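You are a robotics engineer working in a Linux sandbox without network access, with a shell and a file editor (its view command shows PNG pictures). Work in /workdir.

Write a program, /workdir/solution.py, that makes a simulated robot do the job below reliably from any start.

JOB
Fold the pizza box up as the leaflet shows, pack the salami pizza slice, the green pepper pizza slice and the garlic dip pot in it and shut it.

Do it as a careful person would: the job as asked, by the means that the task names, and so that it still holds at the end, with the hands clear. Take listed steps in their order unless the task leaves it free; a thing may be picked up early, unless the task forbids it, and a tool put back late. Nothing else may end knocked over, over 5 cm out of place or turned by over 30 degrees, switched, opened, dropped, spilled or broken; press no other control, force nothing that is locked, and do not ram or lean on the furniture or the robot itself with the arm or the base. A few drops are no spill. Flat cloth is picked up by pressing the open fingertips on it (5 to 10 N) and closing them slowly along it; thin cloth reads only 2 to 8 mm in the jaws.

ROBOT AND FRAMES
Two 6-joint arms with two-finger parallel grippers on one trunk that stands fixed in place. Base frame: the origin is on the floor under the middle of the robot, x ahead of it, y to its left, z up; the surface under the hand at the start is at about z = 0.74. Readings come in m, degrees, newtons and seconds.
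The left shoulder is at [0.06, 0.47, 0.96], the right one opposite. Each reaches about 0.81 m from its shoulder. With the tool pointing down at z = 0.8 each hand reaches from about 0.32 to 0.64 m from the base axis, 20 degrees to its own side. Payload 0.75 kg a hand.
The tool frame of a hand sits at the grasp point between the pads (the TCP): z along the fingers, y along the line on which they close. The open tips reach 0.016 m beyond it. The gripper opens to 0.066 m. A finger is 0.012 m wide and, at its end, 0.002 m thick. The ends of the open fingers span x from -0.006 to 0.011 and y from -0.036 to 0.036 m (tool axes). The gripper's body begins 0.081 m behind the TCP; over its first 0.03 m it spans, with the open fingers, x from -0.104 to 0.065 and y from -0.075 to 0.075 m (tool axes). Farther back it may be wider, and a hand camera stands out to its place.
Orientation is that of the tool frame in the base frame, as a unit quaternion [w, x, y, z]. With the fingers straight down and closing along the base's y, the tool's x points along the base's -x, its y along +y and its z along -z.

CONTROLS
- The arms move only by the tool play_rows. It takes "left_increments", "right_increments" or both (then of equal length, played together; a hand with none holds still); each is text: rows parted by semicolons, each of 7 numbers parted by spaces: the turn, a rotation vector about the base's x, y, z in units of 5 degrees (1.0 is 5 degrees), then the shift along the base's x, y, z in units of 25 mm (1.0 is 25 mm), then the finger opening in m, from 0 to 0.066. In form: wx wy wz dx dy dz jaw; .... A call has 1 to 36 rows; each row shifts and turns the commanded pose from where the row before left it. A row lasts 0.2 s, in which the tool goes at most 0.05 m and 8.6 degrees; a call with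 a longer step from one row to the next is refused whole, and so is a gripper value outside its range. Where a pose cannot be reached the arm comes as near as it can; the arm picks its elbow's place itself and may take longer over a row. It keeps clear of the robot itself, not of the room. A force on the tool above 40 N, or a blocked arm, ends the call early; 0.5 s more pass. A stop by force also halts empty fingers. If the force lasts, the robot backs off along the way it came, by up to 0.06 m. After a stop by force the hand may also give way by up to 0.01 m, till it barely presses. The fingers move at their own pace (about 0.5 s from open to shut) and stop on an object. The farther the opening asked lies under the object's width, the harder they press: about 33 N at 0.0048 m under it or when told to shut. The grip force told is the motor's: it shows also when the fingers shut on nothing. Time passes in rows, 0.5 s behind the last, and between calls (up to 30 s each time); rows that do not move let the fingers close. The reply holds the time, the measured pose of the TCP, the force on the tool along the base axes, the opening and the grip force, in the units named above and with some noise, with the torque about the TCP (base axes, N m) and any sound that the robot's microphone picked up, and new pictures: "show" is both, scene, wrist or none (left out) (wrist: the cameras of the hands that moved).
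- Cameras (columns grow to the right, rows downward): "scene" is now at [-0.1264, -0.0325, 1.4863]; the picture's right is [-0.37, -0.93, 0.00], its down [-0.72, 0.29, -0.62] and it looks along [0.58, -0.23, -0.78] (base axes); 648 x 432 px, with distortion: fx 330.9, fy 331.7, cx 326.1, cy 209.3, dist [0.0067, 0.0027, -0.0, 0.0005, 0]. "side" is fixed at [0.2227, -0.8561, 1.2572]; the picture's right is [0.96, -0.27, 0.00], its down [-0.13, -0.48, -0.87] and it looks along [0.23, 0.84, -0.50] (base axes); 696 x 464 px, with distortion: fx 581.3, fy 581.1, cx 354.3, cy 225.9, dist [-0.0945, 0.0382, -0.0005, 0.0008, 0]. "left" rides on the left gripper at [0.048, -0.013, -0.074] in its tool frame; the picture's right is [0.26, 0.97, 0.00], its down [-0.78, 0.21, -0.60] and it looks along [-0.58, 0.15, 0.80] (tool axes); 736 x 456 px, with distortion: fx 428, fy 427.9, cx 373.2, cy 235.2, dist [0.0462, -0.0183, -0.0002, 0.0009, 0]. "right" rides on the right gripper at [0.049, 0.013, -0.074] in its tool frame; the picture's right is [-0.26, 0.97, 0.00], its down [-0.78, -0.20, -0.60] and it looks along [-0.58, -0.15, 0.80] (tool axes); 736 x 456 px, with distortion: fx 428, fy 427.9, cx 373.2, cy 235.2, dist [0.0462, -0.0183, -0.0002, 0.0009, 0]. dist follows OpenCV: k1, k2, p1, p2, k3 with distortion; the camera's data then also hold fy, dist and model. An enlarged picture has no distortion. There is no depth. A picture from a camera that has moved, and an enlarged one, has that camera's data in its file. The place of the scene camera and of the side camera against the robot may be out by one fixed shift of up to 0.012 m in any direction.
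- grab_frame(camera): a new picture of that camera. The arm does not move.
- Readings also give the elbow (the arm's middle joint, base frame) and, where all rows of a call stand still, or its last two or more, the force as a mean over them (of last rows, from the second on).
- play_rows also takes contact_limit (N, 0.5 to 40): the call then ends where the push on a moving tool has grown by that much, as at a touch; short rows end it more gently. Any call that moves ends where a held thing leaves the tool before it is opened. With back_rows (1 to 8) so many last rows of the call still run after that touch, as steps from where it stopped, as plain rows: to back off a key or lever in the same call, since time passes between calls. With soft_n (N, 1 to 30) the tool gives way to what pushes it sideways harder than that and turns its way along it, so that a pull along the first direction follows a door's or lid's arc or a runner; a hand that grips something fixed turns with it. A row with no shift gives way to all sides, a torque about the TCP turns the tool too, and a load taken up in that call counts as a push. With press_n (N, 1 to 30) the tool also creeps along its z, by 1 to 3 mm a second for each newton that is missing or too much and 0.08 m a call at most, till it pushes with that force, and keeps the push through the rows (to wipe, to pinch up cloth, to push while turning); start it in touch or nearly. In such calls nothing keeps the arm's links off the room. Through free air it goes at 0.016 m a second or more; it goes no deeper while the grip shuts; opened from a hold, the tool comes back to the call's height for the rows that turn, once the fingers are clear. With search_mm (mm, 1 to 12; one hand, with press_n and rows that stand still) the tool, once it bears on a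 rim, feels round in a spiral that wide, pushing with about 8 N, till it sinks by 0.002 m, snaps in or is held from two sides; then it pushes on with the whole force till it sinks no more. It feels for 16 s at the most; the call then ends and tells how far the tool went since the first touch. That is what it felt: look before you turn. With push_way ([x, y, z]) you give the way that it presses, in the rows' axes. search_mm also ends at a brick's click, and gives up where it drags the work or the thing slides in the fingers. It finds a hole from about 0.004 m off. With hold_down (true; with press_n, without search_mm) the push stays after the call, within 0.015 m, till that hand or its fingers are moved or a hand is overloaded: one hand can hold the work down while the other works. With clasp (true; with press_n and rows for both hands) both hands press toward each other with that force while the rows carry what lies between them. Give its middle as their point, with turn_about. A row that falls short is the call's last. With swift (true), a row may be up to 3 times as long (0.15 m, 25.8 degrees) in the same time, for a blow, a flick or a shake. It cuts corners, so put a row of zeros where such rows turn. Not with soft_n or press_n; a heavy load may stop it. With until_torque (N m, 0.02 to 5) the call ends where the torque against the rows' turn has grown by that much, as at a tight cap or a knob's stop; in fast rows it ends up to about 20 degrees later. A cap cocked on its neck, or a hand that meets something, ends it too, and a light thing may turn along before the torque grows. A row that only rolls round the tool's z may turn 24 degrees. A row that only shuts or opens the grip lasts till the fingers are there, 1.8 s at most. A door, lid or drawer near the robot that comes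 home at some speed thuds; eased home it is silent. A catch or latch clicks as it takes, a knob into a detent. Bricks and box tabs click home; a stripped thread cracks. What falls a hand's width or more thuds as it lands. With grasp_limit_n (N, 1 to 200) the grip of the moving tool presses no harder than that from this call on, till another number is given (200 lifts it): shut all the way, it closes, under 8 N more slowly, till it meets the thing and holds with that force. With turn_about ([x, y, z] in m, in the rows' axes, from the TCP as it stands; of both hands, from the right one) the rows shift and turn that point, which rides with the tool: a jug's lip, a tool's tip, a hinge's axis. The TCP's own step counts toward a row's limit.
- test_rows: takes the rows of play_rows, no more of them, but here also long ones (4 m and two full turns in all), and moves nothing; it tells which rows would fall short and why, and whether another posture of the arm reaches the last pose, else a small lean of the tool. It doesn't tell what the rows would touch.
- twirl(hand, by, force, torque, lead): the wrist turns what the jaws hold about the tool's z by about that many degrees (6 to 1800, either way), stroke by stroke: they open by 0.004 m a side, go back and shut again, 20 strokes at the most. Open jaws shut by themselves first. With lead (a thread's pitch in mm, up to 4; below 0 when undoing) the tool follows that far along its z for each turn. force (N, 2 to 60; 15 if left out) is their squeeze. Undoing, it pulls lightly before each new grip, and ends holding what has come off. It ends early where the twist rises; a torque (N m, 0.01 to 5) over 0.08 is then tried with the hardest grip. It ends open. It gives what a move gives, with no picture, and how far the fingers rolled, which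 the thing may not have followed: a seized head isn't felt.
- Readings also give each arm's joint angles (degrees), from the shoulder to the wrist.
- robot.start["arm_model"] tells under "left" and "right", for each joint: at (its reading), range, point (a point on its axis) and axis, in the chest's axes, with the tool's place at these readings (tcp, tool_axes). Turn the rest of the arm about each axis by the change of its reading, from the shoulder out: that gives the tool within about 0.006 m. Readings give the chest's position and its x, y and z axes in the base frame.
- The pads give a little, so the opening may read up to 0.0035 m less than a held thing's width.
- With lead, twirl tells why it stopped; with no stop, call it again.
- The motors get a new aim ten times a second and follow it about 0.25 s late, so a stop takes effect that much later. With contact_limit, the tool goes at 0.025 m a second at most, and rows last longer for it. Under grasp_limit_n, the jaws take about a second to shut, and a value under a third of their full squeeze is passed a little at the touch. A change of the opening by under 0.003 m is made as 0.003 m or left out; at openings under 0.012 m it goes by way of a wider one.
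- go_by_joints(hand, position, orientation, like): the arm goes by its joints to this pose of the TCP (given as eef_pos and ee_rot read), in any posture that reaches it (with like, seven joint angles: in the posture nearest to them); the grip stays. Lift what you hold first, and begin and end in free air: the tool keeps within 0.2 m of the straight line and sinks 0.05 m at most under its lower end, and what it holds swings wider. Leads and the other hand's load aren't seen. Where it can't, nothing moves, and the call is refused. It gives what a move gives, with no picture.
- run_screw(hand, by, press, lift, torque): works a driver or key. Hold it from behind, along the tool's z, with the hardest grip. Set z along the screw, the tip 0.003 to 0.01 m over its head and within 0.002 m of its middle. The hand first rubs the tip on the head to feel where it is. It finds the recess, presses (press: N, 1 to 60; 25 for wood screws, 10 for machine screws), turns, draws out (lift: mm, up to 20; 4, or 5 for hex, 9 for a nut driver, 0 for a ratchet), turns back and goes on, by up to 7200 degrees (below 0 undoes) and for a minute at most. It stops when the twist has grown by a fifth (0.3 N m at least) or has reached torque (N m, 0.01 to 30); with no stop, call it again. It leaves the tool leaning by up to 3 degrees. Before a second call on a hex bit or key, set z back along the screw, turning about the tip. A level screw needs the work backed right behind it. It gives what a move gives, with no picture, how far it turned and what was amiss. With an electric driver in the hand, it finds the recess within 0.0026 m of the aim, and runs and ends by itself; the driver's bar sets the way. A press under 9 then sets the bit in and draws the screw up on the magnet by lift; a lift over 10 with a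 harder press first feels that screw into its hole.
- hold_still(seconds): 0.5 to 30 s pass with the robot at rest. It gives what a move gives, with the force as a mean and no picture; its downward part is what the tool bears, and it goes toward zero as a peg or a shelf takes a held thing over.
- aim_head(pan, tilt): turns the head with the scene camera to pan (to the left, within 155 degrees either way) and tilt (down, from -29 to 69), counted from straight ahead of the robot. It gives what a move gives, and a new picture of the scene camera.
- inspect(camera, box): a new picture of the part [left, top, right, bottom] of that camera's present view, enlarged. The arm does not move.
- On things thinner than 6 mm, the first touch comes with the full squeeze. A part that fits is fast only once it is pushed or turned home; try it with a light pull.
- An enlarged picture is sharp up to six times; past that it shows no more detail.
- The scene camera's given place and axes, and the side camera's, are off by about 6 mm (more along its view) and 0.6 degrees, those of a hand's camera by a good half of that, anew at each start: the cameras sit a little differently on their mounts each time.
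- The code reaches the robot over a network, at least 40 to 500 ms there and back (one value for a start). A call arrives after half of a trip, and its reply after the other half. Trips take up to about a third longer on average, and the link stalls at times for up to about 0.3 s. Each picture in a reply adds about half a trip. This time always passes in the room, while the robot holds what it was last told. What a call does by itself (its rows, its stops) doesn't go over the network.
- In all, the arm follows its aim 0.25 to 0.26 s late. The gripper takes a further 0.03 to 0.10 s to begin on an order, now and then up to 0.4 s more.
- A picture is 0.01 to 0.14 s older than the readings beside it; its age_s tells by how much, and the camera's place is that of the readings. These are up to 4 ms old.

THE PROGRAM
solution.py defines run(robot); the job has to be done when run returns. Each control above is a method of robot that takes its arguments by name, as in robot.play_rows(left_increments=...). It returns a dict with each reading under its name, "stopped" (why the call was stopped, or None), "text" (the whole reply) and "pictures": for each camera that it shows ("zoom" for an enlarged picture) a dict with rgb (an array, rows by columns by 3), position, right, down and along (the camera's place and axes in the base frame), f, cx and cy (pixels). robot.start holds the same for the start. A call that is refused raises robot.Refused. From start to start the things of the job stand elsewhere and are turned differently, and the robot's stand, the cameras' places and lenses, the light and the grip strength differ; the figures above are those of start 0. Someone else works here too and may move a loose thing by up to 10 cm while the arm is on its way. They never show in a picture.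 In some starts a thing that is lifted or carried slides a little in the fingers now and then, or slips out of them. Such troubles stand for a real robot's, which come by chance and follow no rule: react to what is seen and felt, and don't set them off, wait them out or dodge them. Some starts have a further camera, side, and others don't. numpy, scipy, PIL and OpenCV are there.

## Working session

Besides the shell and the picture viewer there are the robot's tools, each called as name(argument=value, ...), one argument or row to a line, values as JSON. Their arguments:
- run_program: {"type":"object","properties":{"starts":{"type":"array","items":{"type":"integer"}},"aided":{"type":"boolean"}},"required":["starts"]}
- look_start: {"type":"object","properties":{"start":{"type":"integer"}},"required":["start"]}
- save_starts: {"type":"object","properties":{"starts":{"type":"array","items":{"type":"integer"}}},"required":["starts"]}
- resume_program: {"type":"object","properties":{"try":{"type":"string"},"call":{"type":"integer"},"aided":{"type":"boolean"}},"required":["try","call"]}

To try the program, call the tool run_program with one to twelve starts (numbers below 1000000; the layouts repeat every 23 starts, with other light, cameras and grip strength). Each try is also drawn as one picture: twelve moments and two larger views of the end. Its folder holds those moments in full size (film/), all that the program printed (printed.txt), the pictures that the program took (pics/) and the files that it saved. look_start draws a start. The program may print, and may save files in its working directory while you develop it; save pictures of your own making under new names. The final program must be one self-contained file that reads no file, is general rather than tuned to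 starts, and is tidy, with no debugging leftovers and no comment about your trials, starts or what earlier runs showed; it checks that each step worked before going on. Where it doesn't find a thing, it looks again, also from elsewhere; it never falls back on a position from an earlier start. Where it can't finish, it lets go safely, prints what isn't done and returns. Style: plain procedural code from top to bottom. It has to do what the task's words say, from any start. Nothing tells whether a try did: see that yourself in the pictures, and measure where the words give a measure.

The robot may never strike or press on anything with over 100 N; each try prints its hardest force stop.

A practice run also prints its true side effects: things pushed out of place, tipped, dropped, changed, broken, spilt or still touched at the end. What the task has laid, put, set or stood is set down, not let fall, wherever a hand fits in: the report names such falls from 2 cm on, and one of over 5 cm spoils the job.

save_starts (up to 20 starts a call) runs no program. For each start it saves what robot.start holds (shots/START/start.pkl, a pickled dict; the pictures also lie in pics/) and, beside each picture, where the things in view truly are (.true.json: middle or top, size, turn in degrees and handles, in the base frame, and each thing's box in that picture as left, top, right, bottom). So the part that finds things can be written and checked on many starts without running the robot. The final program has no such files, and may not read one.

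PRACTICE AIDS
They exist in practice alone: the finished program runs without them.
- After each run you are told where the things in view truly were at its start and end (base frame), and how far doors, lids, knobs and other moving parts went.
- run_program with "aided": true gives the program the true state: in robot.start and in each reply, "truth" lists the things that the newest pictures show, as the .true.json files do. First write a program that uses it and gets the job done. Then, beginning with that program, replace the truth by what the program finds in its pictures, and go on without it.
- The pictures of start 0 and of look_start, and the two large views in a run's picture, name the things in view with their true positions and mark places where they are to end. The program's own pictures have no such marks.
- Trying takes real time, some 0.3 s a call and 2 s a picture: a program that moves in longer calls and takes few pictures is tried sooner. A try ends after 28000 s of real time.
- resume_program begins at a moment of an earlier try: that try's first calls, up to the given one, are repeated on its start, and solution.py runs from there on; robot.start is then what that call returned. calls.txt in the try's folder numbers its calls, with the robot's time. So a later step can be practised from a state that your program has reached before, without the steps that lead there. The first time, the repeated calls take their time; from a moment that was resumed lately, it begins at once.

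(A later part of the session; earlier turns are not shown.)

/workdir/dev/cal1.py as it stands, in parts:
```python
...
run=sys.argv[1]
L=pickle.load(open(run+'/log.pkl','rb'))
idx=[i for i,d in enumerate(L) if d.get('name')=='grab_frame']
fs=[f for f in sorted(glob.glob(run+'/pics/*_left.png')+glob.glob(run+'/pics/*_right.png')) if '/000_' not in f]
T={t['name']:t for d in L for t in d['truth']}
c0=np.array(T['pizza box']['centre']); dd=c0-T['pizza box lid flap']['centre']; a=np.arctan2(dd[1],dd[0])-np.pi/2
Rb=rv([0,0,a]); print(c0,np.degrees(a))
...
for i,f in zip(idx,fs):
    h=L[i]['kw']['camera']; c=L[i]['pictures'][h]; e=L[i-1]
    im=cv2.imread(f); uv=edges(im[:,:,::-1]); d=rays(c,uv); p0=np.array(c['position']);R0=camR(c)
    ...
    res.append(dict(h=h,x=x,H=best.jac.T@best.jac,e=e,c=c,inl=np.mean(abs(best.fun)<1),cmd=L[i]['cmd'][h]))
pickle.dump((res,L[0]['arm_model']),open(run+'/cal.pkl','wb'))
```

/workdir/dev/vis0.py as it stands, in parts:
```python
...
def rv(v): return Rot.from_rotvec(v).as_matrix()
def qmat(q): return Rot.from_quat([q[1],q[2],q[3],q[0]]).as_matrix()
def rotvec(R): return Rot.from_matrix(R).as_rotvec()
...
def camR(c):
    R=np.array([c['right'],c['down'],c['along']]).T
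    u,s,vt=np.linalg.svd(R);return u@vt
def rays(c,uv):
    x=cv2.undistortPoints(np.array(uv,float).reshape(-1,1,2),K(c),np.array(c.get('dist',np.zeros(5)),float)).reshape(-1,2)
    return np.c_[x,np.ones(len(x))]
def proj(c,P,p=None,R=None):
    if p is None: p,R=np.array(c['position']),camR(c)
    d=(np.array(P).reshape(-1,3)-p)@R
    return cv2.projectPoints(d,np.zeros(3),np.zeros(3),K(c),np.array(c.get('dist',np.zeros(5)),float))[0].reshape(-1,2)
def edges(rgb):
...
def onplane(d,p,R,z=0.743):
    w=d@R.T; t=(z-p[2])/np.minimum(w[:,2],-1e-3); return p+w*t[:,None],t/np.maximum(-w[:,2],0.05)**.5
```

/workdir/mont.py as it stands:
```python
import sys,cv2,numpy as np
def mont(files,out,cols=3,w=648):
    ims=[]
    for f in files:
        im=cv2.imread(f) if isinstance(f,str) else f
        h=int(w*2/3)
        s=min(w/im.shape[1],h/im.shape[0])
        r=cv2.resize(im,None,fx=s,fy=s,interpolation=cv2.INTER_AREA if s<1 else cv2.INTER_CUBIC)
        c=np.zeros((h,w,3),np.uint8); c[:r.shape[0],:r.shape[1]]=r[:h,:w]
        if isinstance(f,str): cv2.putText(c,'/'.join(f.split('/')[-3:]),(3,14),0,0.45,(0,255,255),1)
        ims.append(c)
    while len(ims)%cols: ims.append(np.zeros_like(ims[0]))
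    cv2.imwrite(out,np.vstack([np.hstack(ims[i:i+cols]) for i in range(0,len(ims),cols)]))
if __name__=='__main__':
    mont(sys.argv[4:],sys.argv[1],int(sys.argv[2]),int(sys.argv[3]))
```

```bash
cd /workdir/dev; cat > kin0.py <<'E'
from vis0 import *
J=[0,1,3,4,5,6]
def fk(m,q):
    R=np.eye(3);t=np.array([0,0,0.96]);P=[];A=[]
    for k,j in enumerate(J):
        a=np.array(m['axis'][j]);a=a/np.linalg.norm(a);p=np.array(m['point'][j])
        P.append(R@p+t);A.append(R@a)
        Q=rv(a*np.radians(q[k]-m['at'][j])); t=t+R@(p-Q@p);R=R@Q
    return R@np.array(m['tcp'])+t,R@np.array(m['tool_axes']).T,np.array(P),np.array(A)
def jac(m,q):
    p,R,P,A=fk(m,q); return np.vstack([np.cross(A,p-P).T,A.T])
def ik(m,p,R,q):
    q=np.array(q,float)
    for i in range(20):
        p1,R1,_,_=fk(m,q); e=np.r_[p-p1,rotvec(R@R1.T)]
        Jm=jac(m,q); q+=np.degrees(np.linalg.solve(Jm.T@Jm+1e-6*np.eye(6),Jm.T@e))
    return q
def grav(m,q):
    p,R,P,A=fk(m,q)
    ms=[((P[1]+P[2])/2,0.8,2),((P[2]+P[4])/2,0.75,3),(P[4]+0.5*(p-P[4]),0.8,6)]
    tau=np.zeros(6)
    for c,w,n in ms:
        for k in range(n): tau[k]+=A[k]@np.cross(c-P[k],[0,0,-9.81*w])
    return tau
E
cat > cal2.py <<'E'
from kin0 import *
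import sys
res,am=pickle.load(open(sys.argv[1]+'/cal.pkl','rb'))
for h in('left','right'):
    m=am[h]; rs=[r for r in res if r['h']==h and r['inl']>0.45 and np.linalg.norm(r['x'][:3])<0.012 ]
    for r in rs:
        q=np.array(r['e'][h+'_joint angles'])[J]; p,R,_,_=fk(m,q); tp,tR=np.array(r['e'][h+'_eef_pos']),qmat(r['e'][h+'_ee_rot'])
        Jm=jac(m,q); qc=ik(m,*r['cmd'],q); qm=ik(m,tp,tR,q)
        w=np.r_[r['e'][h+'_ft_force'],r['e'][h+'_moment']]
        print(h,'fk err',(p-tp)*1000,np.degrees(rotvec(R@tR.T)),'dq',np.degrees(np.linalg.solve(Jm,r['x'])),'cmd-q',qc-qm,'tau',Jm.T@w,'g',grav(m,q)[1:5])
E
python3 cal2.py ../runs/004_start15
```

```text
left fk err [-0.23 -0.29  0.17] [-0.13 -0.01  0.05] dq [ 1.73  0.32 -0.98 -2.91  0.62  4.63] cmd-q [ 0.49  1.41 -1.18 -0.37 -0.08  0.54] tau [-0.05  0.52  2.9  -0.02  1.83 -0.03] g [ 5.56  3.1  -0.01  0.  ]
left fk err [0.12 0.04 0.14] [-0.04 -0.03  0.02] dq [ 1.52  0.61 -1.1  -2.98  0.38  4.23] cmd-q [ 0.34  1.38 -1.64 -0.16  0.44  0.29] tau [-0.34  1.01  3.33 -0.15  1.93 -0.08] g [ 6.94  3.13 -0.    0.  ]
left fk err [ 0.25  0.48 -0.31] [0.01 0.   0.07] dq [ 1.71 -0.75  1.09 -3.43 -1.04  4.7 ] cmd-q [ 0.42 -0.35  0.16 -1.52 -0.95  1.16] tau [ 0.11 -0.14 -3.07  0.06 -1.95  0.04] g [ 6.48  2.88 -0.02 -0.02]
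left fk err [0.2  0.33 0.05] [-0.04 -0.06  0.05] dq [ 1.31 -0.96  1.22 -3.21 -0.88  4.18] cmd-q [ 0.4  -1.16  1.22 -1.64 -2.7   1.12] tau [-0.1   1.03 -1.09  0.06 -1.26  0.09] g [ 6.33  2.94 -0.02 -0.04]
left fk err [ 0.04 -0.27  0.33] [-0.08 -0.02  0.07] dq [ 1.48 -1.04  1.84 -3.49 -1.58  4.55] cmd-q [ 0.77  0.2   0.41 -1.69 -2.25  1.78] tau [-0.05  0.59  3.33 -0.11  2.12 -0.09] g [ 7.4   2.94 -0.02 -0.02]
left fk err [ 0.2  -0.24 -0.12] [0.02 0.04 0.  ] dq [ 0.68  0.32 -0.48 -2.94  0.15  3.32] cmd-q [-0.03 -2.22  4.25 -0.24 -5.11 -0.27] tau [0.19 2.36 4.79 0.17 3.82 0.1 ] g [ 8.72  3.38 -0.   -0.04]
left fk err [-0.09 -0.08  0.14] [-0.05  0.06  0.05] dq [ 1.43  1.32 -1.83 -2.54  0.87  3.82] cmd-q [ 0.19  1.9  -2.66  0.29  1.39  0.31] tau [-0.79  0.76  3.28 -0.03  2.17 -0.1 ] g [ 7.59  2.68  0.18 -0.34]
left fk err [0.45 0.21 0.37] [-0.09 -0.   -0.  ] dq [ 1.08 -0.82  0.24 -5.34 -0.56  6.44] cmd-q [-0.19  0.39 -1.06 -1.61  0.19  0.85] tau [-0.37  0.8  -2.06  0.28 -0.98  0.02] g [ 5.82  2.4  -0.18 -0.03]
left fk err [ 0.23  0.4  -0.27] [ 0.07 -0.05 -0.09] dq [ 1.19  0.64 -1.17 -2.67  0.26  4.14] cmd-q [-0.    1.91 -3.15 -0.37  1.5  -0.13] tau [ 0.71  0.77  3.52 -0.27  2.65  0.06] g [ 8.05  2.91 -0.2  -0.27]
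left fk err [ 0.24  0.28 -0.1 ] [ 0.08 -0.    0.06] dq [ 1.15  1.43 -2.55 -2.98  1.    3.68] cmd-q [-0.22  0.67 -0.81  1.28 -0.82 -0.71] tau [ 0.12  1.37  4.02  0.09  2.76 -0.06] g [ 8.14  3.23  0.02 -0.01]
left fk err [0.07 0.06 0.35] [-0.18 -0.08  0.03] dq [ 1.33 -0.18  1.17 -2.85 -0.12  3.85] cmd-q [ 0.97  0.51  0.3  -3.92  0.59  4.49] tau [ 0.87  1.21 -1.82 -0.13 -1.34  0.17] g [ 6.03  2.29  0.27 -0.23]
left fk err [ 0.08 -0.14  0.05] [ 0.03 -0.09  0.13] dq [ 1.24 -0.86  1.36 -3.1  -1.01  3.48] cmd-q [   -2.1    707.22 -1416.91  -679.68   817.94   398.21] tau [ 1.1   1.68  3.15 -0.01  3.47 -0.06] g [ 8.95  3.17 -0.2  -0.28]
left fk err [ 0.05 -0.28 -0.  ] [-0.02  0.08 -0.05] dq [ 1.8   0.75 -1.16 -2.63  0.69  4.33] cmd-q [ -8.53  -2.87   2.97  10.29 -12.54 -11.68] tau [-0.22 -0.07 -3.1  -0.42 -2.2  -0.09] g [ 5.79  2.93  0.12 -0.17]
right fk err [-0.19 -0.03  0.  ] [0.05 0.06 0.02] dq [-1.27  0.38 -1.54  1.74  2.61 -2.72] cmd-q [ 0.04  0.49 -0.94  0.84 -0.11 -0.09] tau [-0.24  0.55  2.87 -0.07  1.94 -0.04] g [ 6.99  3.11  0.01 -0.01]
right fk err [-0.11 -0.2   0.09] [-0.04  0.02  0.1 ] dq [-0.71  0.27 -0.75  1.4   1.22 -2.05] cmd-q [ 0.15 -0.65 -0.23 -0.53  0.17  0.22] tau [ 0.46  0.36 -2.33  0.15 -1.63  0.03] g [ 6.41  2.85 -0.   -0.01]
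right fk err [-0.38 -0.24 -0.24] [-0.09  0.04  0.08] dq [-1.06  0.27 -1.25  2.44  2.2  -2.98] cmd-q [ 0.38 -0.39 -0.12 -1.3  -0.78  1.  ] tau [0.18 1.01 1.93 0.07 0.85 0.11] g [ 6.54  2.99 -0.01 -0.02]
right fk err [-0.52 -0.39 -0.45] [-0.12  0.08  0.02] dq [-0.08  0.34 -0.48  0.76  0.22 -0.9 ] cmd-q [ 0.73  0.57 -1.1  -1.27 -0.1   1.51] tau [ 0.68  0.31  3.08  0.07  2.18 -0.12] g [ 7.68  3.01 -0.01 -0.01]
right fk err [-0.02 -0.02 -0.2 ] [-0.04 -0.05 -0.01] dq [-1.29  0.83 -2.41  2.82  3.2  -3.02] cmd-q [ 0.43 -1.5   2.58 -1.2  -3.3   0.51] tau [0.33 1.7  4.09 0.21 3.22 0.11] g [ 8.58  3.36 -0.01 -0.03]
right fk err [-0.16  0.07 -0.08] [-0.13  0.01 -0.01] dq [-1.03  0.08 -0.82  2.9   2.01 -2.94] cmd-q [ 0.81 -1.34 -0.15 -1.37 -0.72  1.76] tau [-0.78  0.91 -2.63 -0.07 -2.2  -0.18] g [ 8.19  3.2  -0.22  0.13]
right fk err [-0.23 -0.06  0.23] [-0.02  0.02  0.01] dq [-1.47 -0.14 -1.54 -0.42  3.54 -0.23] cmd-q [ 0.12 -0.33 -0.38  1.78  0.57 -1.65] tau [-0.57  1.58 -1.75 -0.01 -1.17 -0.16] g [ 6.09  2.48 -0.17  0.02]
right fk err [-0.12  0.48  0.61] [0.2  0.01 0.  ] dq [-1.19  0.57 -2.01  1.34  2.8  -3.  ] cmd-q [ 0.01  0.74 -1.5   0.71  0.27  0.07] tau [-0.77  0.73  3.28  0.16  2.35 -0.14] g [ 7.91  2.76  0.18 -0.35]
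right fk err [-0.39 -0.32 -0.79] [-0.07  0.13  0.07] dq [-1.4   0.67 -2.29  2.17  3.52 -3.13] cmd-q [-0.01 -0.79  1.25  1.11 -2.34 -0.16] tau [-0.36  0.62  2.7  -0.13  2.09 -0.08] g [ 8.22  3.23  0.01 -0.03]
right fk err [0.01 0.12 0.31] [ 0.04 -0.03 -0.05] dq [ 1.09  3.07 -4.09  2.44  5.71  0.05] cmd-q [ 0.9   0.16 -0.72 -0.28  1.22  1.01] tau [ 0.68  1.4  -1.75 -0.23 -1.33  0.06] g [ 6.01  2.24  0.27 -0.25]
right fk err [0.22 0.57 0.26] [ 0.1  -0.03  0.05] dq [ -0.85  14.27 -28.54   3.62  17.58   1.58] cmd-q [ 0.47  2.35 -3.44 -0.74  1.2   0.59] tau [ 1.5   1.3   4.46 -0.    5.56 -0.07] g [ 8.89  3.12 -0.24 -0.31]
right fk err [-0.21 -0.18 -0.14] [ 0.02  0.04 -0.03] dq [-1.16  0.35 -1.38  1.6   2.42 -2.67] cmd-q [ 0.12 -0.99  0.48  0.59 -0.23 -0.23] tau [ 0.11 -0.01 -3.05  0.02 -2.17 -0.08] g [ 6.36  3.15  0.01 -0.01]
```

```bash
cd /workdir/dev; cat > cal3.py <<'E'
from kin0 import *
import sys
run=sys.argv[1]
L=pickle.load(open(run+'/log.pkl','rb')); am=L[0]['arm_model']
idx=[i for i,d in enumerate(L) if d.get('name')=='grab_frame']
fs=[f for f in sorted(glob.glob(run+'/pics/*_left.png')+glob.glob(run+'/pics/*_right.png')) if '/000_' not in f]
T={t['name']:t for d in L for t in d['truth']}
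c0=np.array(T['pizza box']['centre']); dd=c0-T['pizza box lid flap']['centre']; a=np.arctan2(dd[1],dd[0])-np.pi/2
Rb=rv([0,0,a])
for h in('left','right'):
    V=[];m=am[h]
    for i,f in zip(idx,fs):
        if L[i]['kw']['camera']!=h: continue
        c=L[i]['pictures'][h]; e=L[i-1]; im=cv2.imread(f); uv=edges(im[:,:,::-1])[::2]
        tp,tR=np.array(e[h+'_eef_pos']),qmat(e[h+'_ee_rot']); q=np.array(e[h+'_joint angles'])[J]
        Jm=jac(m,q); lag=np.linalg.solve(Jm,np.r_[L[i]['cmd'][h][0]-tp,rotvec(L[i]['cmd'][h][1]@tR.T)])
        V.append(dict(d=rays(c,uv),p=np.array(c['position']),R=camR(c),tp=tp,tR=tR,J=Jm,g=grav(m,q),q=q,im=im,c=c,uv=uv,lag=lag,n=L[i]['n']))
    def cam(v,x,k):
        dq=x[:6]+x[12:18]*(v['g']-[0,7,3,0,0,0])
        D=v['J']@dq+x[18+6*k:24+6*k]; Q=rv(D[3:])
        return v['tp']+D[:3]+Q@(v['p']-v['tp']+v['tR']@x[6:9]),Q@rv(v['tR']@x[9:12])@v['R']
    def one(v,x,k,s):
        P,t=onplane(v['d'],*cam(v,x,k)); q=((P-c0)@Rb)[:,:2]; dist,j=TREE.query(q); dn=((q-MP[j])*MN[j]).sum(1)
        r=np.where(dist<0.001,dn,dist*np.sign(dn))/t*428
        return np.sign(r)*np.sqrt(np.log1p((r/s)**2))
    x=np.zeros(18+6*len(V))
    for use_g in(0,1):
        def fun(y,s):
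            x[:18]=y
            return np.r_[np.concatenate([one(v,x,k,s)*.5 for k,v in enumerate(V)]),y[:6]/.05,y[6:9]/.002,y[9:12]/.005,y[12:18]/(.05 if use_g else 1e-5)]
        y=x[:18].copy()
        for s in(20,10,5,2.5): o=least_squares(fun,y,args=(s,),x_scale=[.01]*6+[.001]*3+[.01]*3+[.001]*6,max_nfev=25);y=o.x
        x[:18]=y
        print(h,o.cost,np.degrees(y[:6]),y[6:9]*1000,np.degrees(y[9:12]),np.degrees(y[12:]))
    for k,v in enumerate(V):
        def fun(y,s):
            x[18+6*k:24+6*k]=y; return np.r_[one(v,x,k,s),y[:3]/.001,y[3:]/.004]
        y=np.zeros(6); i0=np.mean(abs(fun(y,1.5))<1)
        for s in(5,2.5,1.5): o=least_squares(fun,y,args=(s,),x_scale=[.001]*3+[.01]*3,max_nfev=25);y=o.x
        print(v['n'],'inl %.2f %.2f'%(i0,np.mean(abs(o.fun)<1)),y[:3]*1000,np.degrees(y[3:]),'dq',np.degrees(np.linalg.solve(v['J'],y)),'lag',np.degrees(v['lag']))
        im=v['im']
        for u in v['uv']: cv2.circle(im,tuple(u.astype(int)),1,(0,0,255),-1)
        P=np.c_[MP,np.full(len(MP),.002)]@Rb.T+c0; p,R=cam(v,x,k); P=P[((P-p)@R)[:,2]>np.linalg.norm(P-p,axis=1)*.65]
        for u in proj(v['c'],P[::4],p,R): cv2.circle(im,tuple(u.astype(int)),1,(255,0,0),-1)
        cv2.imwrite(f'/tmp/o_{h}{k}.png',im)
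E
time python3 cal3.py ../runs/004_start15; python3 ../mont.py ../m.png 3 600 /tmp/o_left{0,6,9}.png /tmp/o_right{0,8,12}.png
```

```text
left 636.560999763973 [ 0.78 -0.08  0.5  -2.61 -1.04  3.45] [ 0.81 -4.86 -2.84] [-0.43  0.28  0.1 ] [-0.  0. -0. -0. -0.  0.]
left 625.7565064657921 [ 0.79  0.09  0.48 -2.63 -1.16  3.42] [ 1.12 -4.7  -3.94] [-0.39  0.22  0.08] [ 0.    0.03  0.05 -0.17 -0.68  0.  ]
12 inl 0.73 0.88 [-1.09 -0.73  1.  ] [ 0.1  -0.01  0.16] dq [ 0.22 -0.11 -0.06 -0.09  0.22  0.42] lag [ 0.49  1.4  -1.16 -0.37 -0.11  0.54]
15 inl 0.88 0.93 [-0.47 -0.88 -0.3 ] [ 0.15 -0.11 -0.  ] dq [ 0.19  0.12 -0.15 -0.19  0.07  0.27] lag [ 0.34  1.37 -1.62 -0.16  0.42  0.3 ]
18 inl 0.94 0.94 [-0.52 -0.19  0.04] [ 0.1  -0.2   0.02] dq [ 0.15 -0.12  0.19 -0.22 -0.2   0.29] lag [ 0.42 -0.37  0.17 -1.5  -0.96  1.14]
21 inl 0.74 0.88 [-0.24 -0.98  0.31] [0.19 0.05 0.01] dq [ 0.19  0.09 -0.22 -0.15  0.26  0.29] lag [ 0.39 -1.19  1.22 -1.58 -2.69  1.05]
24 inl 0.98 1.00 [-0.29  0.04 -0.1 ] [ 0.09 -0.02 -0.09] dq [ 0.05 -0.    0.03 -0.09  0.02  0.01] lag [ 0.77  0.17  0.43 -1.62 -2.27  1.71]
27 inl 0.79 0.95 [ 0.75 -0.9   0.4 ] [0.13 0.11 0.04] dq [ 0.05  0.56 -1.17 -0.04  0.77  0.09] lag [-0.03 -2.38  4.52 -0.25 -5.21 -0.28]
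30 inl 0.31 0.36 [ 0.55 -0.89 -0.03] [ 0.08 -0.11  0.05] dq [ 0.13  0.07 -0.16 -0.17 -0.1   0.29] lag [ 0.22 -0.94  1.29  0.73 -3.22 -0.35]
33 inl 0.99 1.00 [-0.63 -0.71 -0.43] [ 0.19 -0.19  0.11] dq [ 0.17  0.19 -0.2  -0.11  0.18  0.34] lag [ 0.2   1.87 -2.6   0.29  1.36  0.32]
36 inl 0.93 0.98 [ 0.1   0.87 -0.38] [ 0.1  -0.15  0.1 ] dq [-0.01 -0.06  0.19  0.02 -0.25 -0.07] lag [-0.19  0.38 -1.06 -1.63  0.18  0.86]
39 inl 0.30 0.42 [-0.18 -0.42 -0.83] [ 0.48 -0.32 -0.01] dq [ 0.28  0.33 -0.25 -0.48  0.54  0.42] lag [ 0.38  1.47 -1.75  0.44  0.68  0.12]
42 inl 0.85 0.96 [-0.11 -0.01 -0.49] [-0.05 -0.07  0.16] dq [-0.01 -0.07  0.22  0.05 -0.26  0.07] lag [-0.    1.87 -3.06 -0.37  1.45 -0.14]
45 inl 0.65 0.87 [-1.24 -2.3  -1.09] [ 0.55 -0.37 -0.06] dq [ 0.49  0.46 -0.65 -0.66  0.4   0.65] lag [-0.22  0.66 -0.8   1.27 -0.83 -0.7 ]
48 inl 0.27 0.61 [ 2.12  1.38 -0.86] [ 0.63 -0.05  0.15] dq [-0.24  0.31 -0.34  0.27  0.43 -0.68] lag [ 0.98  0.47  0.34 -3.99  0.49  4.56]
51 inl 0.95 0.97 [-0.15 -0.95  0.03] [ 0.03 -0.16 -0.08] dq [ 0.13  0.1  -0.25 -0.1   0.02  0.07] lag [  -4.22   56.98 -110.34   11.29   63.49   12.89]
54 inl 0.86 0.98 [-1.45 -0.85  0.72] [ 0.14 -0.11  0.09] dq [ 0.3  -0.06 -0.03 -0.08  0.2   0.41] lag [ -8.12  -4.04   3.29   7.82 -13.22  -9.4 ]
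right 1081.8579836653325 [-0.99 -0.01 -0.7   1.95  2.1  -2.27] [-1.67  1.04  0.43] [ 0.3  -0.46 -0.05] [-0. -0. -0. -0. -0. -0.]
right 1057.016836554865 [-0.99  0.3  -1.11  1.88  2.3  -2.29] [-1.83  0.39 -0.95] [ 0.11 -0.29 -0.04] [-0.   -0.1  -0.08 -0.29 -0.08 -0.05]
58 inl 0.42 0.44 [ 0.13 -0.5   0.41] [-0.05  0.01  0.21] dq [-0.04 -0.05 -0.   -0.03  0.1  -0.24] lag [ 0.08  0.53 -0.41  0.7  -0.3  -0.07]
61 inl 0.58 0.68 [ 0.5  -0.99  0.1 ] [0.01 0.12 0.16] dq [-0.16 -0.05  0.06  0.11  0.05 -0.37] lag [ 0.04  0.48 -0.94  0.84 -0.11 -0.09]
64 inl 0.83 0.87 [-0.14  0.3  -0.2 ] [-0.07 -0.07  0.12] dq [ 0.09  0.03 -0.   -0.13 -0.04  0.05] lag [ 0.15 -0.66 -0.22 -0.53  0.17  0.22]
67 inl 0.86 0.92 [ 0.57 -0.32  0.11] [0.22 0.07 0.28] dq [-0.17  0.   -0.03  0.24 -0.03 -0.57] lag [ 0.38 -0.4  -0.12 -1.28 -0.78  0.99]
70 inl 0.53 0.98 [-0.62  0.07 -0.25] [-0.08  0.02  0.1 ] dq [ 0.07 -0.01  0.07 -0.06  0.01 -0.  ] lag [ 0.74  0.56 -1.07 -1.26 -0.13  1.51]
73 inl 0.44 0.67 [ 1.82 -0.72 -0.06] [0.12 0.35 0.19] dq [-0.28  0.51 -0.97  0.3   0.67 -0.52] lag [ 0.42 -1.55  2.65 -1.18 -3.33  0.46]
76 inl 0.73 0.97 [-0.93 -0.36 -1.52] [ 0.3   0.28 -0.01] dq [-0.1   0.04  0.37  0.72 -0.25 -0.6 ] lag [ 0.8  -1.39 -0.07 -1.3  -0.76  1.71]
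79 inl 0.79 0.80 [ 0.05 -0.37  1.11] [-0.14  0.16  0.01] dq [-0.06 -0.14 -0.12 -0.67  0.36  0.7 ] lag [ 0.12 -0.35 -0.37  1.81  0.56 -1.69]
82 inl 0.42 0.57 [ 1.62 -0.24  0.6 ] [-0.03  0.12  0.28] dq [-0.14  0.07 -0.26 -0.12  0.16 -0.47] lag [ 0.01  0.73 -1.48  0.71  0.26  0.07]
85 inl 0.33 0.38 [-0.1   0.2   0.49] [0.1  0.26 0.17] dq [-0.11 -0.14  0.01  0.47 -0.17 -0.62] lag [ 0.16 -0.72 -0.33  1.11 -0.38 -0.65]
88 inl 0.39 0.56 [ 0.68 -0.38 -0.  ] [0.09 0.03 0.27] dq [-0.08  0.09 -0.16 -0.04  0.13 -0.33] lag [-0.08  0.82 -1.4   0.72  0.65 -0.61]
91 inl 0.43 0.60 [ 0.69  0.58 -0.41] [0.   0.37 0.38] dq [-0.12  0.41 -0.71  0.29  0.52 -0.61] lag [-0.01 -0.81  1.25  1.1  -2.32 -0.14]
94 inl 0.54 0.67 [-0.38 -0.83 -0.49] [ 0.35 -0.07 -0.2 ] dq [ 0.   -0.07  0.35 -0.52 -0.2   0.94] lag [ 0.91  0.15 -0.7  -0.29  1.22  1.05]
97 inl 0.79 0.82 [ 0.19 -0.33  0.41] [-0.16  0.    0.27] dq [ 0.04  0.35 -0.78 -0.17  0.57 -0.04] lag [ 0.47  2.18 -3.1  -0.76  1.03  0.54]
100 inl 0.48 0.50 [ 0.19 -0.6   0.27] [-0.06  0.03  0.18] dq [-0.06 -0.04  0.   -0.02  0.09 -0.23] lag [ 0.12 -1.    0.49  0.59 -0.24 -0.23]
real	0m14.162s
user	0m23.984s
sys	0m0.154s
```

View /workdir/m.png

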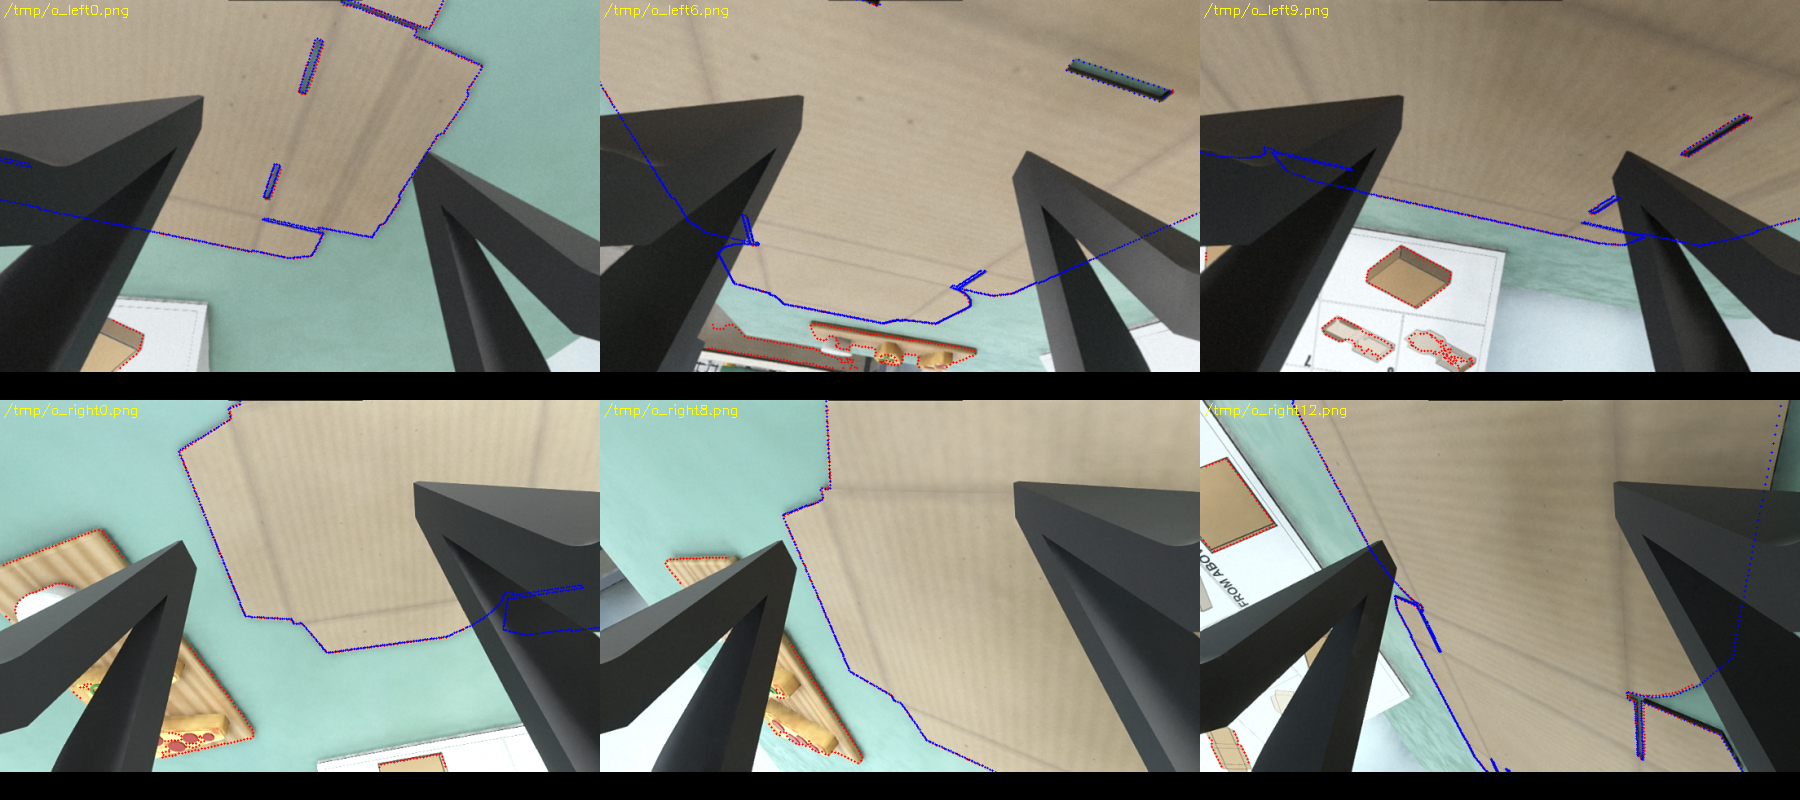

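```bash
cd /workdir/dev; cat > lib1.py <<'E'
import numpy as np, cv2, pickle
from scipy.spatial.transform import Rotation as Rot
np.set_printoptions(precision=1,suppress=True,linewidth=200)
G={}
LOG=[]
HANDS=('left','right')
JJ=[0,1,3,4,5,6]
def rv(v): return cv2.Rodrigues(np.array(v,float))[0]
def Rx(a): return rv([np.radians(a),0,0])
def Ry(a): return rv([0,np.radians(a),0])
def Rz(a): return rv([0,0,np.radians(a)])
DOWN=np.diag([-1.,1.,-1.])
def qmat(q): return Rot.from_quat([q[1],q[2],q[3],q[0]]).as_matrix()
def rotvec(R): return Rot.from_matrix(R).as_rotvec()
def note(*a):
    with open('log.txt','a') as f: print(*a,file=f)
def fk(h,q):
    m=G['arm'][h];R=np.eye(3);t=np.array([0,0,0.96]);P=[];A=[]
    for k,j in enumerate(JJ):
        a=np.array(m['axis'][j]);a=a/np.linalg.norm(a);p=np.array(m['point'][j])
        P.append(R@p+t);A.append(R@a)
        Q=rv(a*np.radians(q[k]-m['at'][j])); t=t+R@(p-Q@p);R=R@Q
    p=R@np.array(m['tcp'])+t;A=np.array(A)
    return p,R@np.array(m['tool_axes']).T,np.vstack([np.cross(A,p-np.array(P)).T,A.T])
def ik(h,p,R,q):
    q=np.array(q,float)
    for i in range(30):
        p1,R1,Jm=fk(h,q); e=np.r_[p-p1,rotvec(R@R1.T)]
        if np.abs(e).max()<1e-4: break
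        d=np.degrees(np.linalg.solve(Jm.T@Jm+1e-4*np.eye(6),Jm.T@e)); q+=d*min(1,20/np.abs(d).max())
    return q
def joints(h): return np.array(G['S'][h+'_joint angles'])[JJ]
def shift(h,q,p,R,s):
    a=fk(h,q);b=fk(h,q+s*G['off'][h]); return p+b[0]-a[0],b[1]@a[1].T@R
def rpose(h): return np.array(G['S'][h+'_eef_pos']),qmat(G['S'][h+'_ee_rot'])
def pose(h): return shift(h,joints(h),*rpose(h),1)
def call(name,tag='',**kw):
    r=getattr(G['robot'],name)(**kw)
    G['n']+=1
    if 'left_eef_pos' in r: G['S']=r
    if 'truth' in r: G['T'].update({t['name'].replace('pizza box ',''):t for t in r['truth']})
    d={k:v for k,v in r.items() if k!='pictures'}
    d['pictures']={c:{k:v for k,v in p.items() if k!='rgb'} for c,p in r.get('pictures',{}).items()}
    for c,p in r.get('pictures',{}).items(): cv2.imwrite('p%03d_%s.jpg'%(G['n'],c),p['rgb'][:,:,::-1],[1,95])
    d.update(n=G['n'],name=name,tag=tag,kw=kw,cmd=dict(G['cmd']),goal=dict(G['goal']))
    LOG.append(d)
    if r.get('stopped'): note(G['n'],tag,'STOP',r['stopped'])
    for l in r['text'].split('\n'):
        if any(w in l for w in('sound','heard','short','click','thud')): note(G['n'],tag,l)
    return r
def init(robot):
    G.update(robot=robot,S=robot.start,n=0,arm=robot.start.get('arm_model',ARM),T={})
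    G['T'].update({t['name'].replace('pizza box ',''):t for t in robot.start.get('truth',[])})
    G['off']={'left':np.array([0.78,-0.08,0.5,-2.61,-1.04,3.45]),'right':np.array([-0.99,-0.01,-0.7,1.95,2.1,-2.27])}
    G['cmd']={h:rpose(h) for h in HANDS}
    G['goal']={h:pose(h) for h in HANDS}
    G['bias']={h:np.zeros(6) for h in HANDS}
    G['jaw']={h:min(0.066,max(0,robot.start[h+'_finger_gap'])) for h in HANDS}
    LOG.append({k:v for k,v in robot.start.items() if k!='pictures'})
def dump(): pickle.dump(LOG,open('log.pkl','wb'))
def line(a,b,step=0.03,turn=7,n=None):
    (p0,R0),(p1,R1)=a[:2],b[:2]
    w=rotvec(R1@R0.T)
    if n is None: n=max(1,int(np.ceil(max(np.linalg.norm(p1-p0)/step,np.degrees(np.linalg.norm(w))/turn))))
    return [(p0+(p1-p0)*k/n,rv(w*k/n)@R0)+tuple(b[2:]) for k in range(1,n+1)]
def chain(h,ways,step=0.03,turn=7):
    out=[];a=G['goal'][h]
    for b in ways: out+=line(a,b,step,turn);a=b
    return out
def play(paths,tag='',**kw):
    n=max(len(p) for p in paths.values())
    for i in range(0,n,36):
        a={}
        for h,path in paths.items():
            rows=[];q=joints(h)
            for k in range(i,min(n,i+36)):
                e=path[min(k,len(path)-1)]
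                if len(e)>2: G['jaw'][h]=e[2]
                q=ik(h,e[0],e[1],q); p,R=shift(h,q,e[0],e[1],-1)
                p=p+G['bias'][h][:3];R=rv(G['bias'][h][3:])@R
                p0,R0=G['cmd'][h]
                w=np.degrees(rotvec(R@R0.T));d=p-p0
                w*=min(1,8.5/(np.linalg.norm(w)+1e-9));d*=min(1,0.049/(np.linalg.norm(d)+1e-9))
                rows.append(' '.join('%.4f'%x for x in [*w/5,*d/0.025,G['jaw'][h]]))
                G['cmd'][h]=(p0+d,rv(np.radians(w))@R0);G['goal'][h]=e[:2]
            a[h+'_increments']=';'.join(rows)
        k2=dict(kw)
        if i+36<n: k2.pop('show',None)
        r=call('play_rows',tag,**a,**k2)
        if r['stopped']:
            for h in paths: G['cmd'][h]=rpose(h);G['goal'][h]=pose(h);G['bias'][h]=np.zeros(6)
            break
    return r
def go(h,*ways,step=0.03,turn=7,tag='',**kw): return play({h:chain(h,ways,step,turn)},tag,**kw)
def err(h):
    p,R=pose(h);g=G['goal'][h];return np.r_[g[0]-p,rotvec(g[1]@R.T)]
def settle(*hs,n=2,gain=1):
    for i in range(n):
        if all(np.linalg.norm(err(h)[:3])<0.0012 for h in hs): break
        for h in hs: G['bias'][h]=G['bias'][h]+gain*err(h)
        play({h:[G['goal'][h]] for h in hs},'settle')
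def boxframe():
    t=G['T']['pizza box'];c=np.array(t['centre']);c[2]=0.74;a=t['yaw']-180
    G['box']=(c,Rz(a))
def at(P,R,tip=(0,0,16),jaw=None):
    c,B=G['box'];Rw=B@R;p=c+B@np.array(P,float)/1000-Rw@np.array(tip,float)/1000
    return (p,Rw) if jaw is None else (p,Rw,jaw/1000)
def where(h,tip=(0,0,16)):
    c,B=G['box'];p,R=pose(h);return B.T@(p+R@np.array(tip,float)/1000-c)*1000
def status(tag,h,tip=(0,0,16),parts=()):
    c,B=G['box'];t=G['T']['pizza box']
    note(G['n'],tag,h[0],'tip',where(h,tip),'err',B.T@err(h)[:3]*1000,np.degrees(B.T@err(h)[3:]),'F',B.T@G['S'][h+'_ft_force'],'gap %.1f'%(1000*G['S'][h+'_finger_gap']),'box',B.T@(t['centre']-c)*1000,t['yaw'],t['tilt'],[G['T'].get(p,{}).get('now') for p in parts])
def zoom(P,size=0.1,cam='scene'):
    c=G['cams'][cam];cb,B=G['box'];d=cb+B@np.array(P)/1000-c['position'];z=d@c['along'];u=c['f']*(d@c['right'])/z+c['cx'];v=c['f']*(d@c['down'])/z+c['cy'];s=c['f']*size/z
    return call('inspect',camera=cam,box=[int(u-s*.75),int(v-s/2),int(u+s*.75),int(v+s/2)])
def run(robot):
    init(robot)
    try: main(robot)
    finally: dump()
E
python3 - <<'E'
import pickle
d=pickle.load(open('/workdir/shots/15/start.pkl','rb'))
open('/workdir/dev/arm15.py','w').write('ARM='+repr(d['arm_model'])+'\nSIDE='+repr({k:(v.tolist() if hasattr(v,'tolist') else v) for k,v in d['pictures']['side'].items() if k!='rgb'})+'\n')
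E
cat > e2.py <<'E'
def main(robot):
    boxframe()
    r=call('aim_head',pan=5,tilt=55); G['cams']={'scene':r['pictures']['scene'],'side':SIDE}
    RH=Rx(40)@Rz(90)@DOWN
    RL=Ry(-35)@Rz(-90)@DOWN
    tip=(0,-33,16) if (RL@[0,1,0])[0]>0 else (0,33,16)
    play({'left':chain('left',[at((-60,150,200),Rz(-45)@DOWN,jaw=66),at((-150,60,60),RL,tip)]),'right':chain('right',[at((0,-200,200),Rz(45)@DOWN,jaw=66),at((0,-85,40),RH)])})
    go('right',at((0,-85,12),RH));status('r',"right");settle('right');status('r',"right")
    for z in(3,-2,-7,-12,-17):
        go('right',at((0,-85,z),RH));status('press %d'%z,'right')
    go('left',at((-150,50,10),RL,tip));status('l','left',tip);settle('left');status('l','left',tip)
    ps=['right side','right front ear']
    def st(x,z):
        go('left',at((x,50,z),RL,tip),step=0.004,show='both');status('scoop %d %d'%(x,z),'left',tip,ps)
    st(-150,-3);st(-140,-3);st(-130,-3);st(-122,-3)
    for a,rad in[(6,34),(15,34),(30,34),(50,34),(70,34),(90,34),(110,34)]:
        st(-91.5-rad*np.cos(np.radians(a)),rad*np.sin(np.radians(a)))
    st(-150,50)
E
cat lib1.py arm15.py e2.py > ../solution.py
```

```text
(no output)
```

run_program(
  starts=[15],
  aided=true,
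)

```text
start 15: the program ran to its end; ended at 45 s after 25 calls; force stops 2, the hardest at 41 N; side effects: pizza box is still touched; picture: runs/005_start15/film.png
truly, at the start (base frame, m): pizza box middle [0.431, 0.124, 0.741], turned 178.0 degrees; salami pizza slice middle [0.611, -0.359, 0.762], turned 92.0 degrees; pizza box inside top [0.431, 0.122, 0.743], turned 178.0 degrees; green pepper pizza slice middle [0.526, -0.368, 0.762], turned 101.0 degrees; garlic dip pot middle [0.439, -0.378, 0.763], turned -83.0 degrees; pizza board middle [0.526, -0.368, 0.746], turned -83.0 degrees; pizza box right back ear middle [0.311, 0.007, 0.741], turned to 0.0 degrees (shut 90.0, open 0.0); pizza box right side middle [0.315, 0.127, 0.741], turned to 0.0 degrees (shut 90.0, open 0.0); pizza box back wall middle [0.427, 0.003, 0.741], turned to -0.0 degrees (shut 90.0, open 0.0); pizza box lid flap middle [0.421, -0.225, 0.741], turned to 0.0 degrees (shut 90.0, open 0.0); pizza box right lid wing middle [0.318, -0.114, 0.741], turned to 0.0 degrees (shut 90.0, open 0.0); pizza box lid middle [0.424, -0.113, 0.741], turned to 0.0 degrees (shut 90.0, open 0.0); pizza box right front ear middle [0.319, 0.25, 0.741], turned to -0.0 degrees (shut 90.0, open 0.0); pizza box left back ear middle [0.543, 0.0, 0.741], turned to 0.0 degrees (shut 90.0, open 0.0); pizza box left side middle [0.547, 0.12, 0.741], turned to 0.0 degrees (shut 90.0, open 0.0); pizza box front wall middle [0.435, 0.245, 0.741], turned to -0.0 degrees (shut 90.0, open 0.0)
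truly, at the end (base frame, m): pizza box middle [0.441, 0.134, 0.742], turned 177.0 degrees; salami pizza slice middle [0.611, -0.359, 0.762], turned 92.0 degrees; pizza box inside top [0.441, 0.132, 0.743], turned 177.0 degrees; green pepper pizza slice middle [0.526, -0.368, 0.762], turned 101.0 degrees; garlic dip pot middle [0.439, -0.378, 0.763], turned -83.0 degrees; pizza box back wall middle [0.436, 0.013, 0.741], turned to -0.0 degrees (shut 90.0, open 0.0); pizza box right side middle [0.325, 0.139, 0.742], turned to 0.0 degrees (shut 90.0, open 0.0); pizza box right front ear middle [0.331, 0.262, 0.742], turned to -0.0 degrees (shut 90.0, open 0.0); pizza box right back ear middle [0.32, 0.019, 0.742], turned to 0.0 degrees (shut 90.0, open 0.0); pizza box left back ear middle [0.552, 0.008, 0.742], turned to 0.0 degrees (shut 90.0, open 0.0); pizza box lid middle [0.43, -0.103, 0.741], turned to 0.0 degrees (shut 90.0, open 0.0); pizza box left side middle [0.557, 0.129, 0.742], turned to 0.0 degrees (shut 90.0, open 0.0); pizza box right lid wing middle [0.324, -0.101, 0.742], turned to 0.0 degrees (shut 90.0, open 0.0); pizza box left lid wing middle [0.536, -0.111, 0.742], turned to 0.0 degrees (shut 90.0, open 0.0); pizza box front wall middle [0.447, 0.255, 0.742], turned to 0.0 degrees (shut 90.0, open 0.0); pizza box wall top middle [0.448, 0.283, 0.742], turned to -0.0 degrees (shut 90.0, open 0.0)
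truly, parts that move: pizza box right back ear turns from 90 (shut) to 0 (open) degrees: 0 at the start, 0 to 0 on the way, 0 at the end; pizza box right side turns from 90 (shut) to 0 (open) degrees: 0 at the start, 0 to 0 on the way, 0 at the end; pizza box back wall turns from 90 (shut) to 0 (open) degrees: -0 at the start, -0 to -0 on the way, -0 at the end; pizza box lid flap turns from 90 (shut) to 0 (open) degrees: 0 at the start, 0 to 0 on the way, 0 at the end; pizza box right lid wing turns from 90 (shut) to 0 (open) degrees: 0 at the start, 0 to 0 on the way, 0 at the end; pizza box lid turns from 90 (shut) to 0 (open) degrees: 0 at the start, 0 to 0 on the way, 0 at the end; pizza box right front ear turns from 90 (shut) to 0 (open) degrees: -0 at the start, -0 to -0 on the way, -0 at the end; pizza box left back ear turns from 90 (shut) to 0 (open) degrees: 0 at the start, 0 to 0 on the way, 0 at the end
```

```bash
cd /workdir; cat > last.sh <<'E'
ls -d /workdir/runs/* | sort | tail -1
E
cd $(sh last.sh); cat log.txt; ls *.jpg | tr '\n' ' '
```

```text
3 r r tip [ -5.  -88.   11.1] err [4.7 3.1 1. ] [-0.3 -1.1 -0.3] F [-7.8 -7.4  5.7] gap 66.0 box [0. 0. 1.] 178.0 0 []
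5 r r tip [  2.1 -86.1  10.7] err [-2.1  1.   1.3] [ 0.1 -0.1  0.1] F [-5.8 -7.1  3.5] gap 66.0 box [1. 0. 2.] 178.0 0 []
6 press 3 r tip [  3.8 -83.8  10.1] err [-3.7 -1.  -7. ] [-0.6  0.2  0.3] F [-6.2 -8.   9.7] gap 65.7 box [1.9 2.1 1. ] 178.0 0 []
7 press -2 r tip [  5.1 -82.3   9.8] err [ -5.   -2.5 -11.6] [-0.9  0.4  0.5] F [-7.2 -9.7 12.1] gap 65.7 box [2.9 4.1 1. ] 178.0 0 []
8 press -7 r tip [  6.1 -80.7   9.6] err [ -5.9  -4.1 -16.4] [-1.3  0.5  0.5] F [-7.3 -9.1 15.5] gap 65.7 box [3.8 5.1 1. ] 178.0 0 []
9 press -12 r tip [  6.9 -78.9   9.6] err [ -6.7  -5.7 -21.3] [-1.9  0.7  0.6] F [-7.  -9.7 17.5] gap 65.7 box [4.8 7.2 1. ] 178.0 0 []
10 press -17 r tip [  8.3 -76.8   9.6] err [ -8.   -7.7 -26.1] [-2.4  0.8  0.7] F [ -5.8 -10.4  19.9] gap 66.0 box [6.7 9.2 1. ] 178.0 0 []
11 l l tip [-151.9   57.1   18.5] err [ 0.7 -7.1 -7.8] [-0.1 -2.1 -0.1] F [-2.3  5.4  4.3] gap 66.0 box [6.7 9.2 1. ] 178.0 0 []
13 l l tip [-149.5   49.2    9.3] err [-0.4  0.9  0.6] [-0.2  0.3  0.1] F [-2.   6.4  1.9] gap 66.0 box [ 6.6 10.2  1. ] 178.0 0 []
14 scoop -150 -3 l tip [-149.2   49.     2.3] err [-0.2  1.3 -5.6] [-0.4  1.   0.3] F [-8.8 10.3 23.6] gap 65.4 box [ 7.6 10.3  1. ] 178.0 0 [0.0, 0.0]
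15 scoop -140 -3 l tip [-148.8   48.9    2.2] err [ 9.3  2.1 -5.4] [-1.   0.9  1.3] F [-19.5  16.7  26.8] gap 65.4 box [ 7.6 10.3  1. ] 178.0 0 [0.0, 0.0]
16  STOP stopped in row 3 (left hand): the force on the tool passed its limit at 41 N (the readings are from after the stop); the commanded pose is now the measured one
16 scoop -130 -3 l tip [-147.9   47.8    2.6] err [0. 0. 0.] [ 0.  0. -0.] F [ 0.9 -2.1  0.6] gap 66.0 box [ 7.6 10.3  1. ] 178.0 0 [0.0, 0.0]
17  STOP stopped in row 7 (left hand): the force on the tool passed its limit at 40 N (the readings are from after the stop); the commanded pose is now the measured one
17 scoop -122 -3 l tip [-141.    44.2    2.9] err [0. 0. 0.] [ 0.  0. -0.] F [ 1.1 -3.1  0.5] gap 66.0 box [ 7.6 10.3  1. ] 178.0 0 [0.0, 0.0]
18 scoop -125 3 l tip [-131.1   51.2    2.7] err [ 5.6 -0.8  1. ] [-0.5 -0.3  0.5] F [-3.8  5.2  2.5] gap 66.0 box [ 9.6 10.3  1. ] 178.0 0 [0.0, 0.0]
19 scoop -124 8 l tip [-130.8   53.2    2.3] err [ 6.  -2.5  6.7] [-1.  -0.7  0.6] F [-0.3  0.6 -5.1] gap 66.0 box [ 9.6 10.3  2. ] 177.0 0 [0.0, 0.0]
20 scoop -120 16 l tip [-127.3   54.9    8.8] err [ 6.  -4.1  8.4] [-1.3 -0.7  0.5] F [-1.2  1.8 -6.1] gap 66.0 box [ 9.6 10.3  2. ] 177.0 0 [0.0, 0.0]
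21 scoop -113 26 l tip [-120.1   54.2   18.5] err [ 6.4 -3.3  7.8] [-1.3 -0.6  0.4] F [-1.6  1.2 -6.1] gap 66.0 box [ 9.6 10.3  2. ] 177.0 0 [0.0, 0.0]
22 scoop -103 31 l tip [-110.6   54.    23.7] err [ 7.1 -3.2  8.5] [-1.3 -0.7  0.3] F [-1.3 -0.2 -5.8] gap 66.0 box [ 9.6 10.3  2. ] 177.0 0 [0.0, 0.0]
23 scoop -91 34 l tip [-97.9  53.5  28.8] err [ 6.2 -2.8  5.3] [-1.2 -0.3  0.3] F [-2.2  2.9 -2.8] gap 66.0 box [ 9.6 10.3  2. ] 177.0 0 [0.0, -0.0]
24 scoop -79 31 l tip [-85.2  51.3  31.3] err [ 5.2 -1.   0.7] [-0.3 -0.2  0.4] F [-5.1  6.3  3.5] gap 66.0 box [ 9.6 10.3  2. ] 177.0 0 [0.0, -0.0]
25 scoop -150 50 l tip [-149.5   51.4   45.4] err [-0.6 -1.   4.6] [-0.6 -0.1  0.2] F [ 4.9 -5.6 -5.7] gap 66.0 box [ 9.6 10.3  2. ] 177.0 0 [0.0, -0.0]
p001_scene.jpg p014_left.jpg p014_scene.jpg p015_left.jpg p015_scene.jpg p016_left.jpg p016_scene.jpg p017_left.jpg p017_scene.jpg p018_left.jpg p018_scene.jpg p019_left.jpg p019_scene.jpg p020_left.jpg p020_scene.jpg p021_left.jpg p021_scene.jpg p022_left.jpg p022_scene.jpg p023_left.jpg p023_scene.jpg p024_left.jpg p024_scene.jpg p025_left.jpg p025_scene.jpg 
```

```bash
cd $(sh /workdir/last.sh); python3 ../../mont.py ../../m.png 2 800 p014_scene.jpg p014_left.jpg p017_left.jpg p019_left.jpg
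```

```text
(no output)
```

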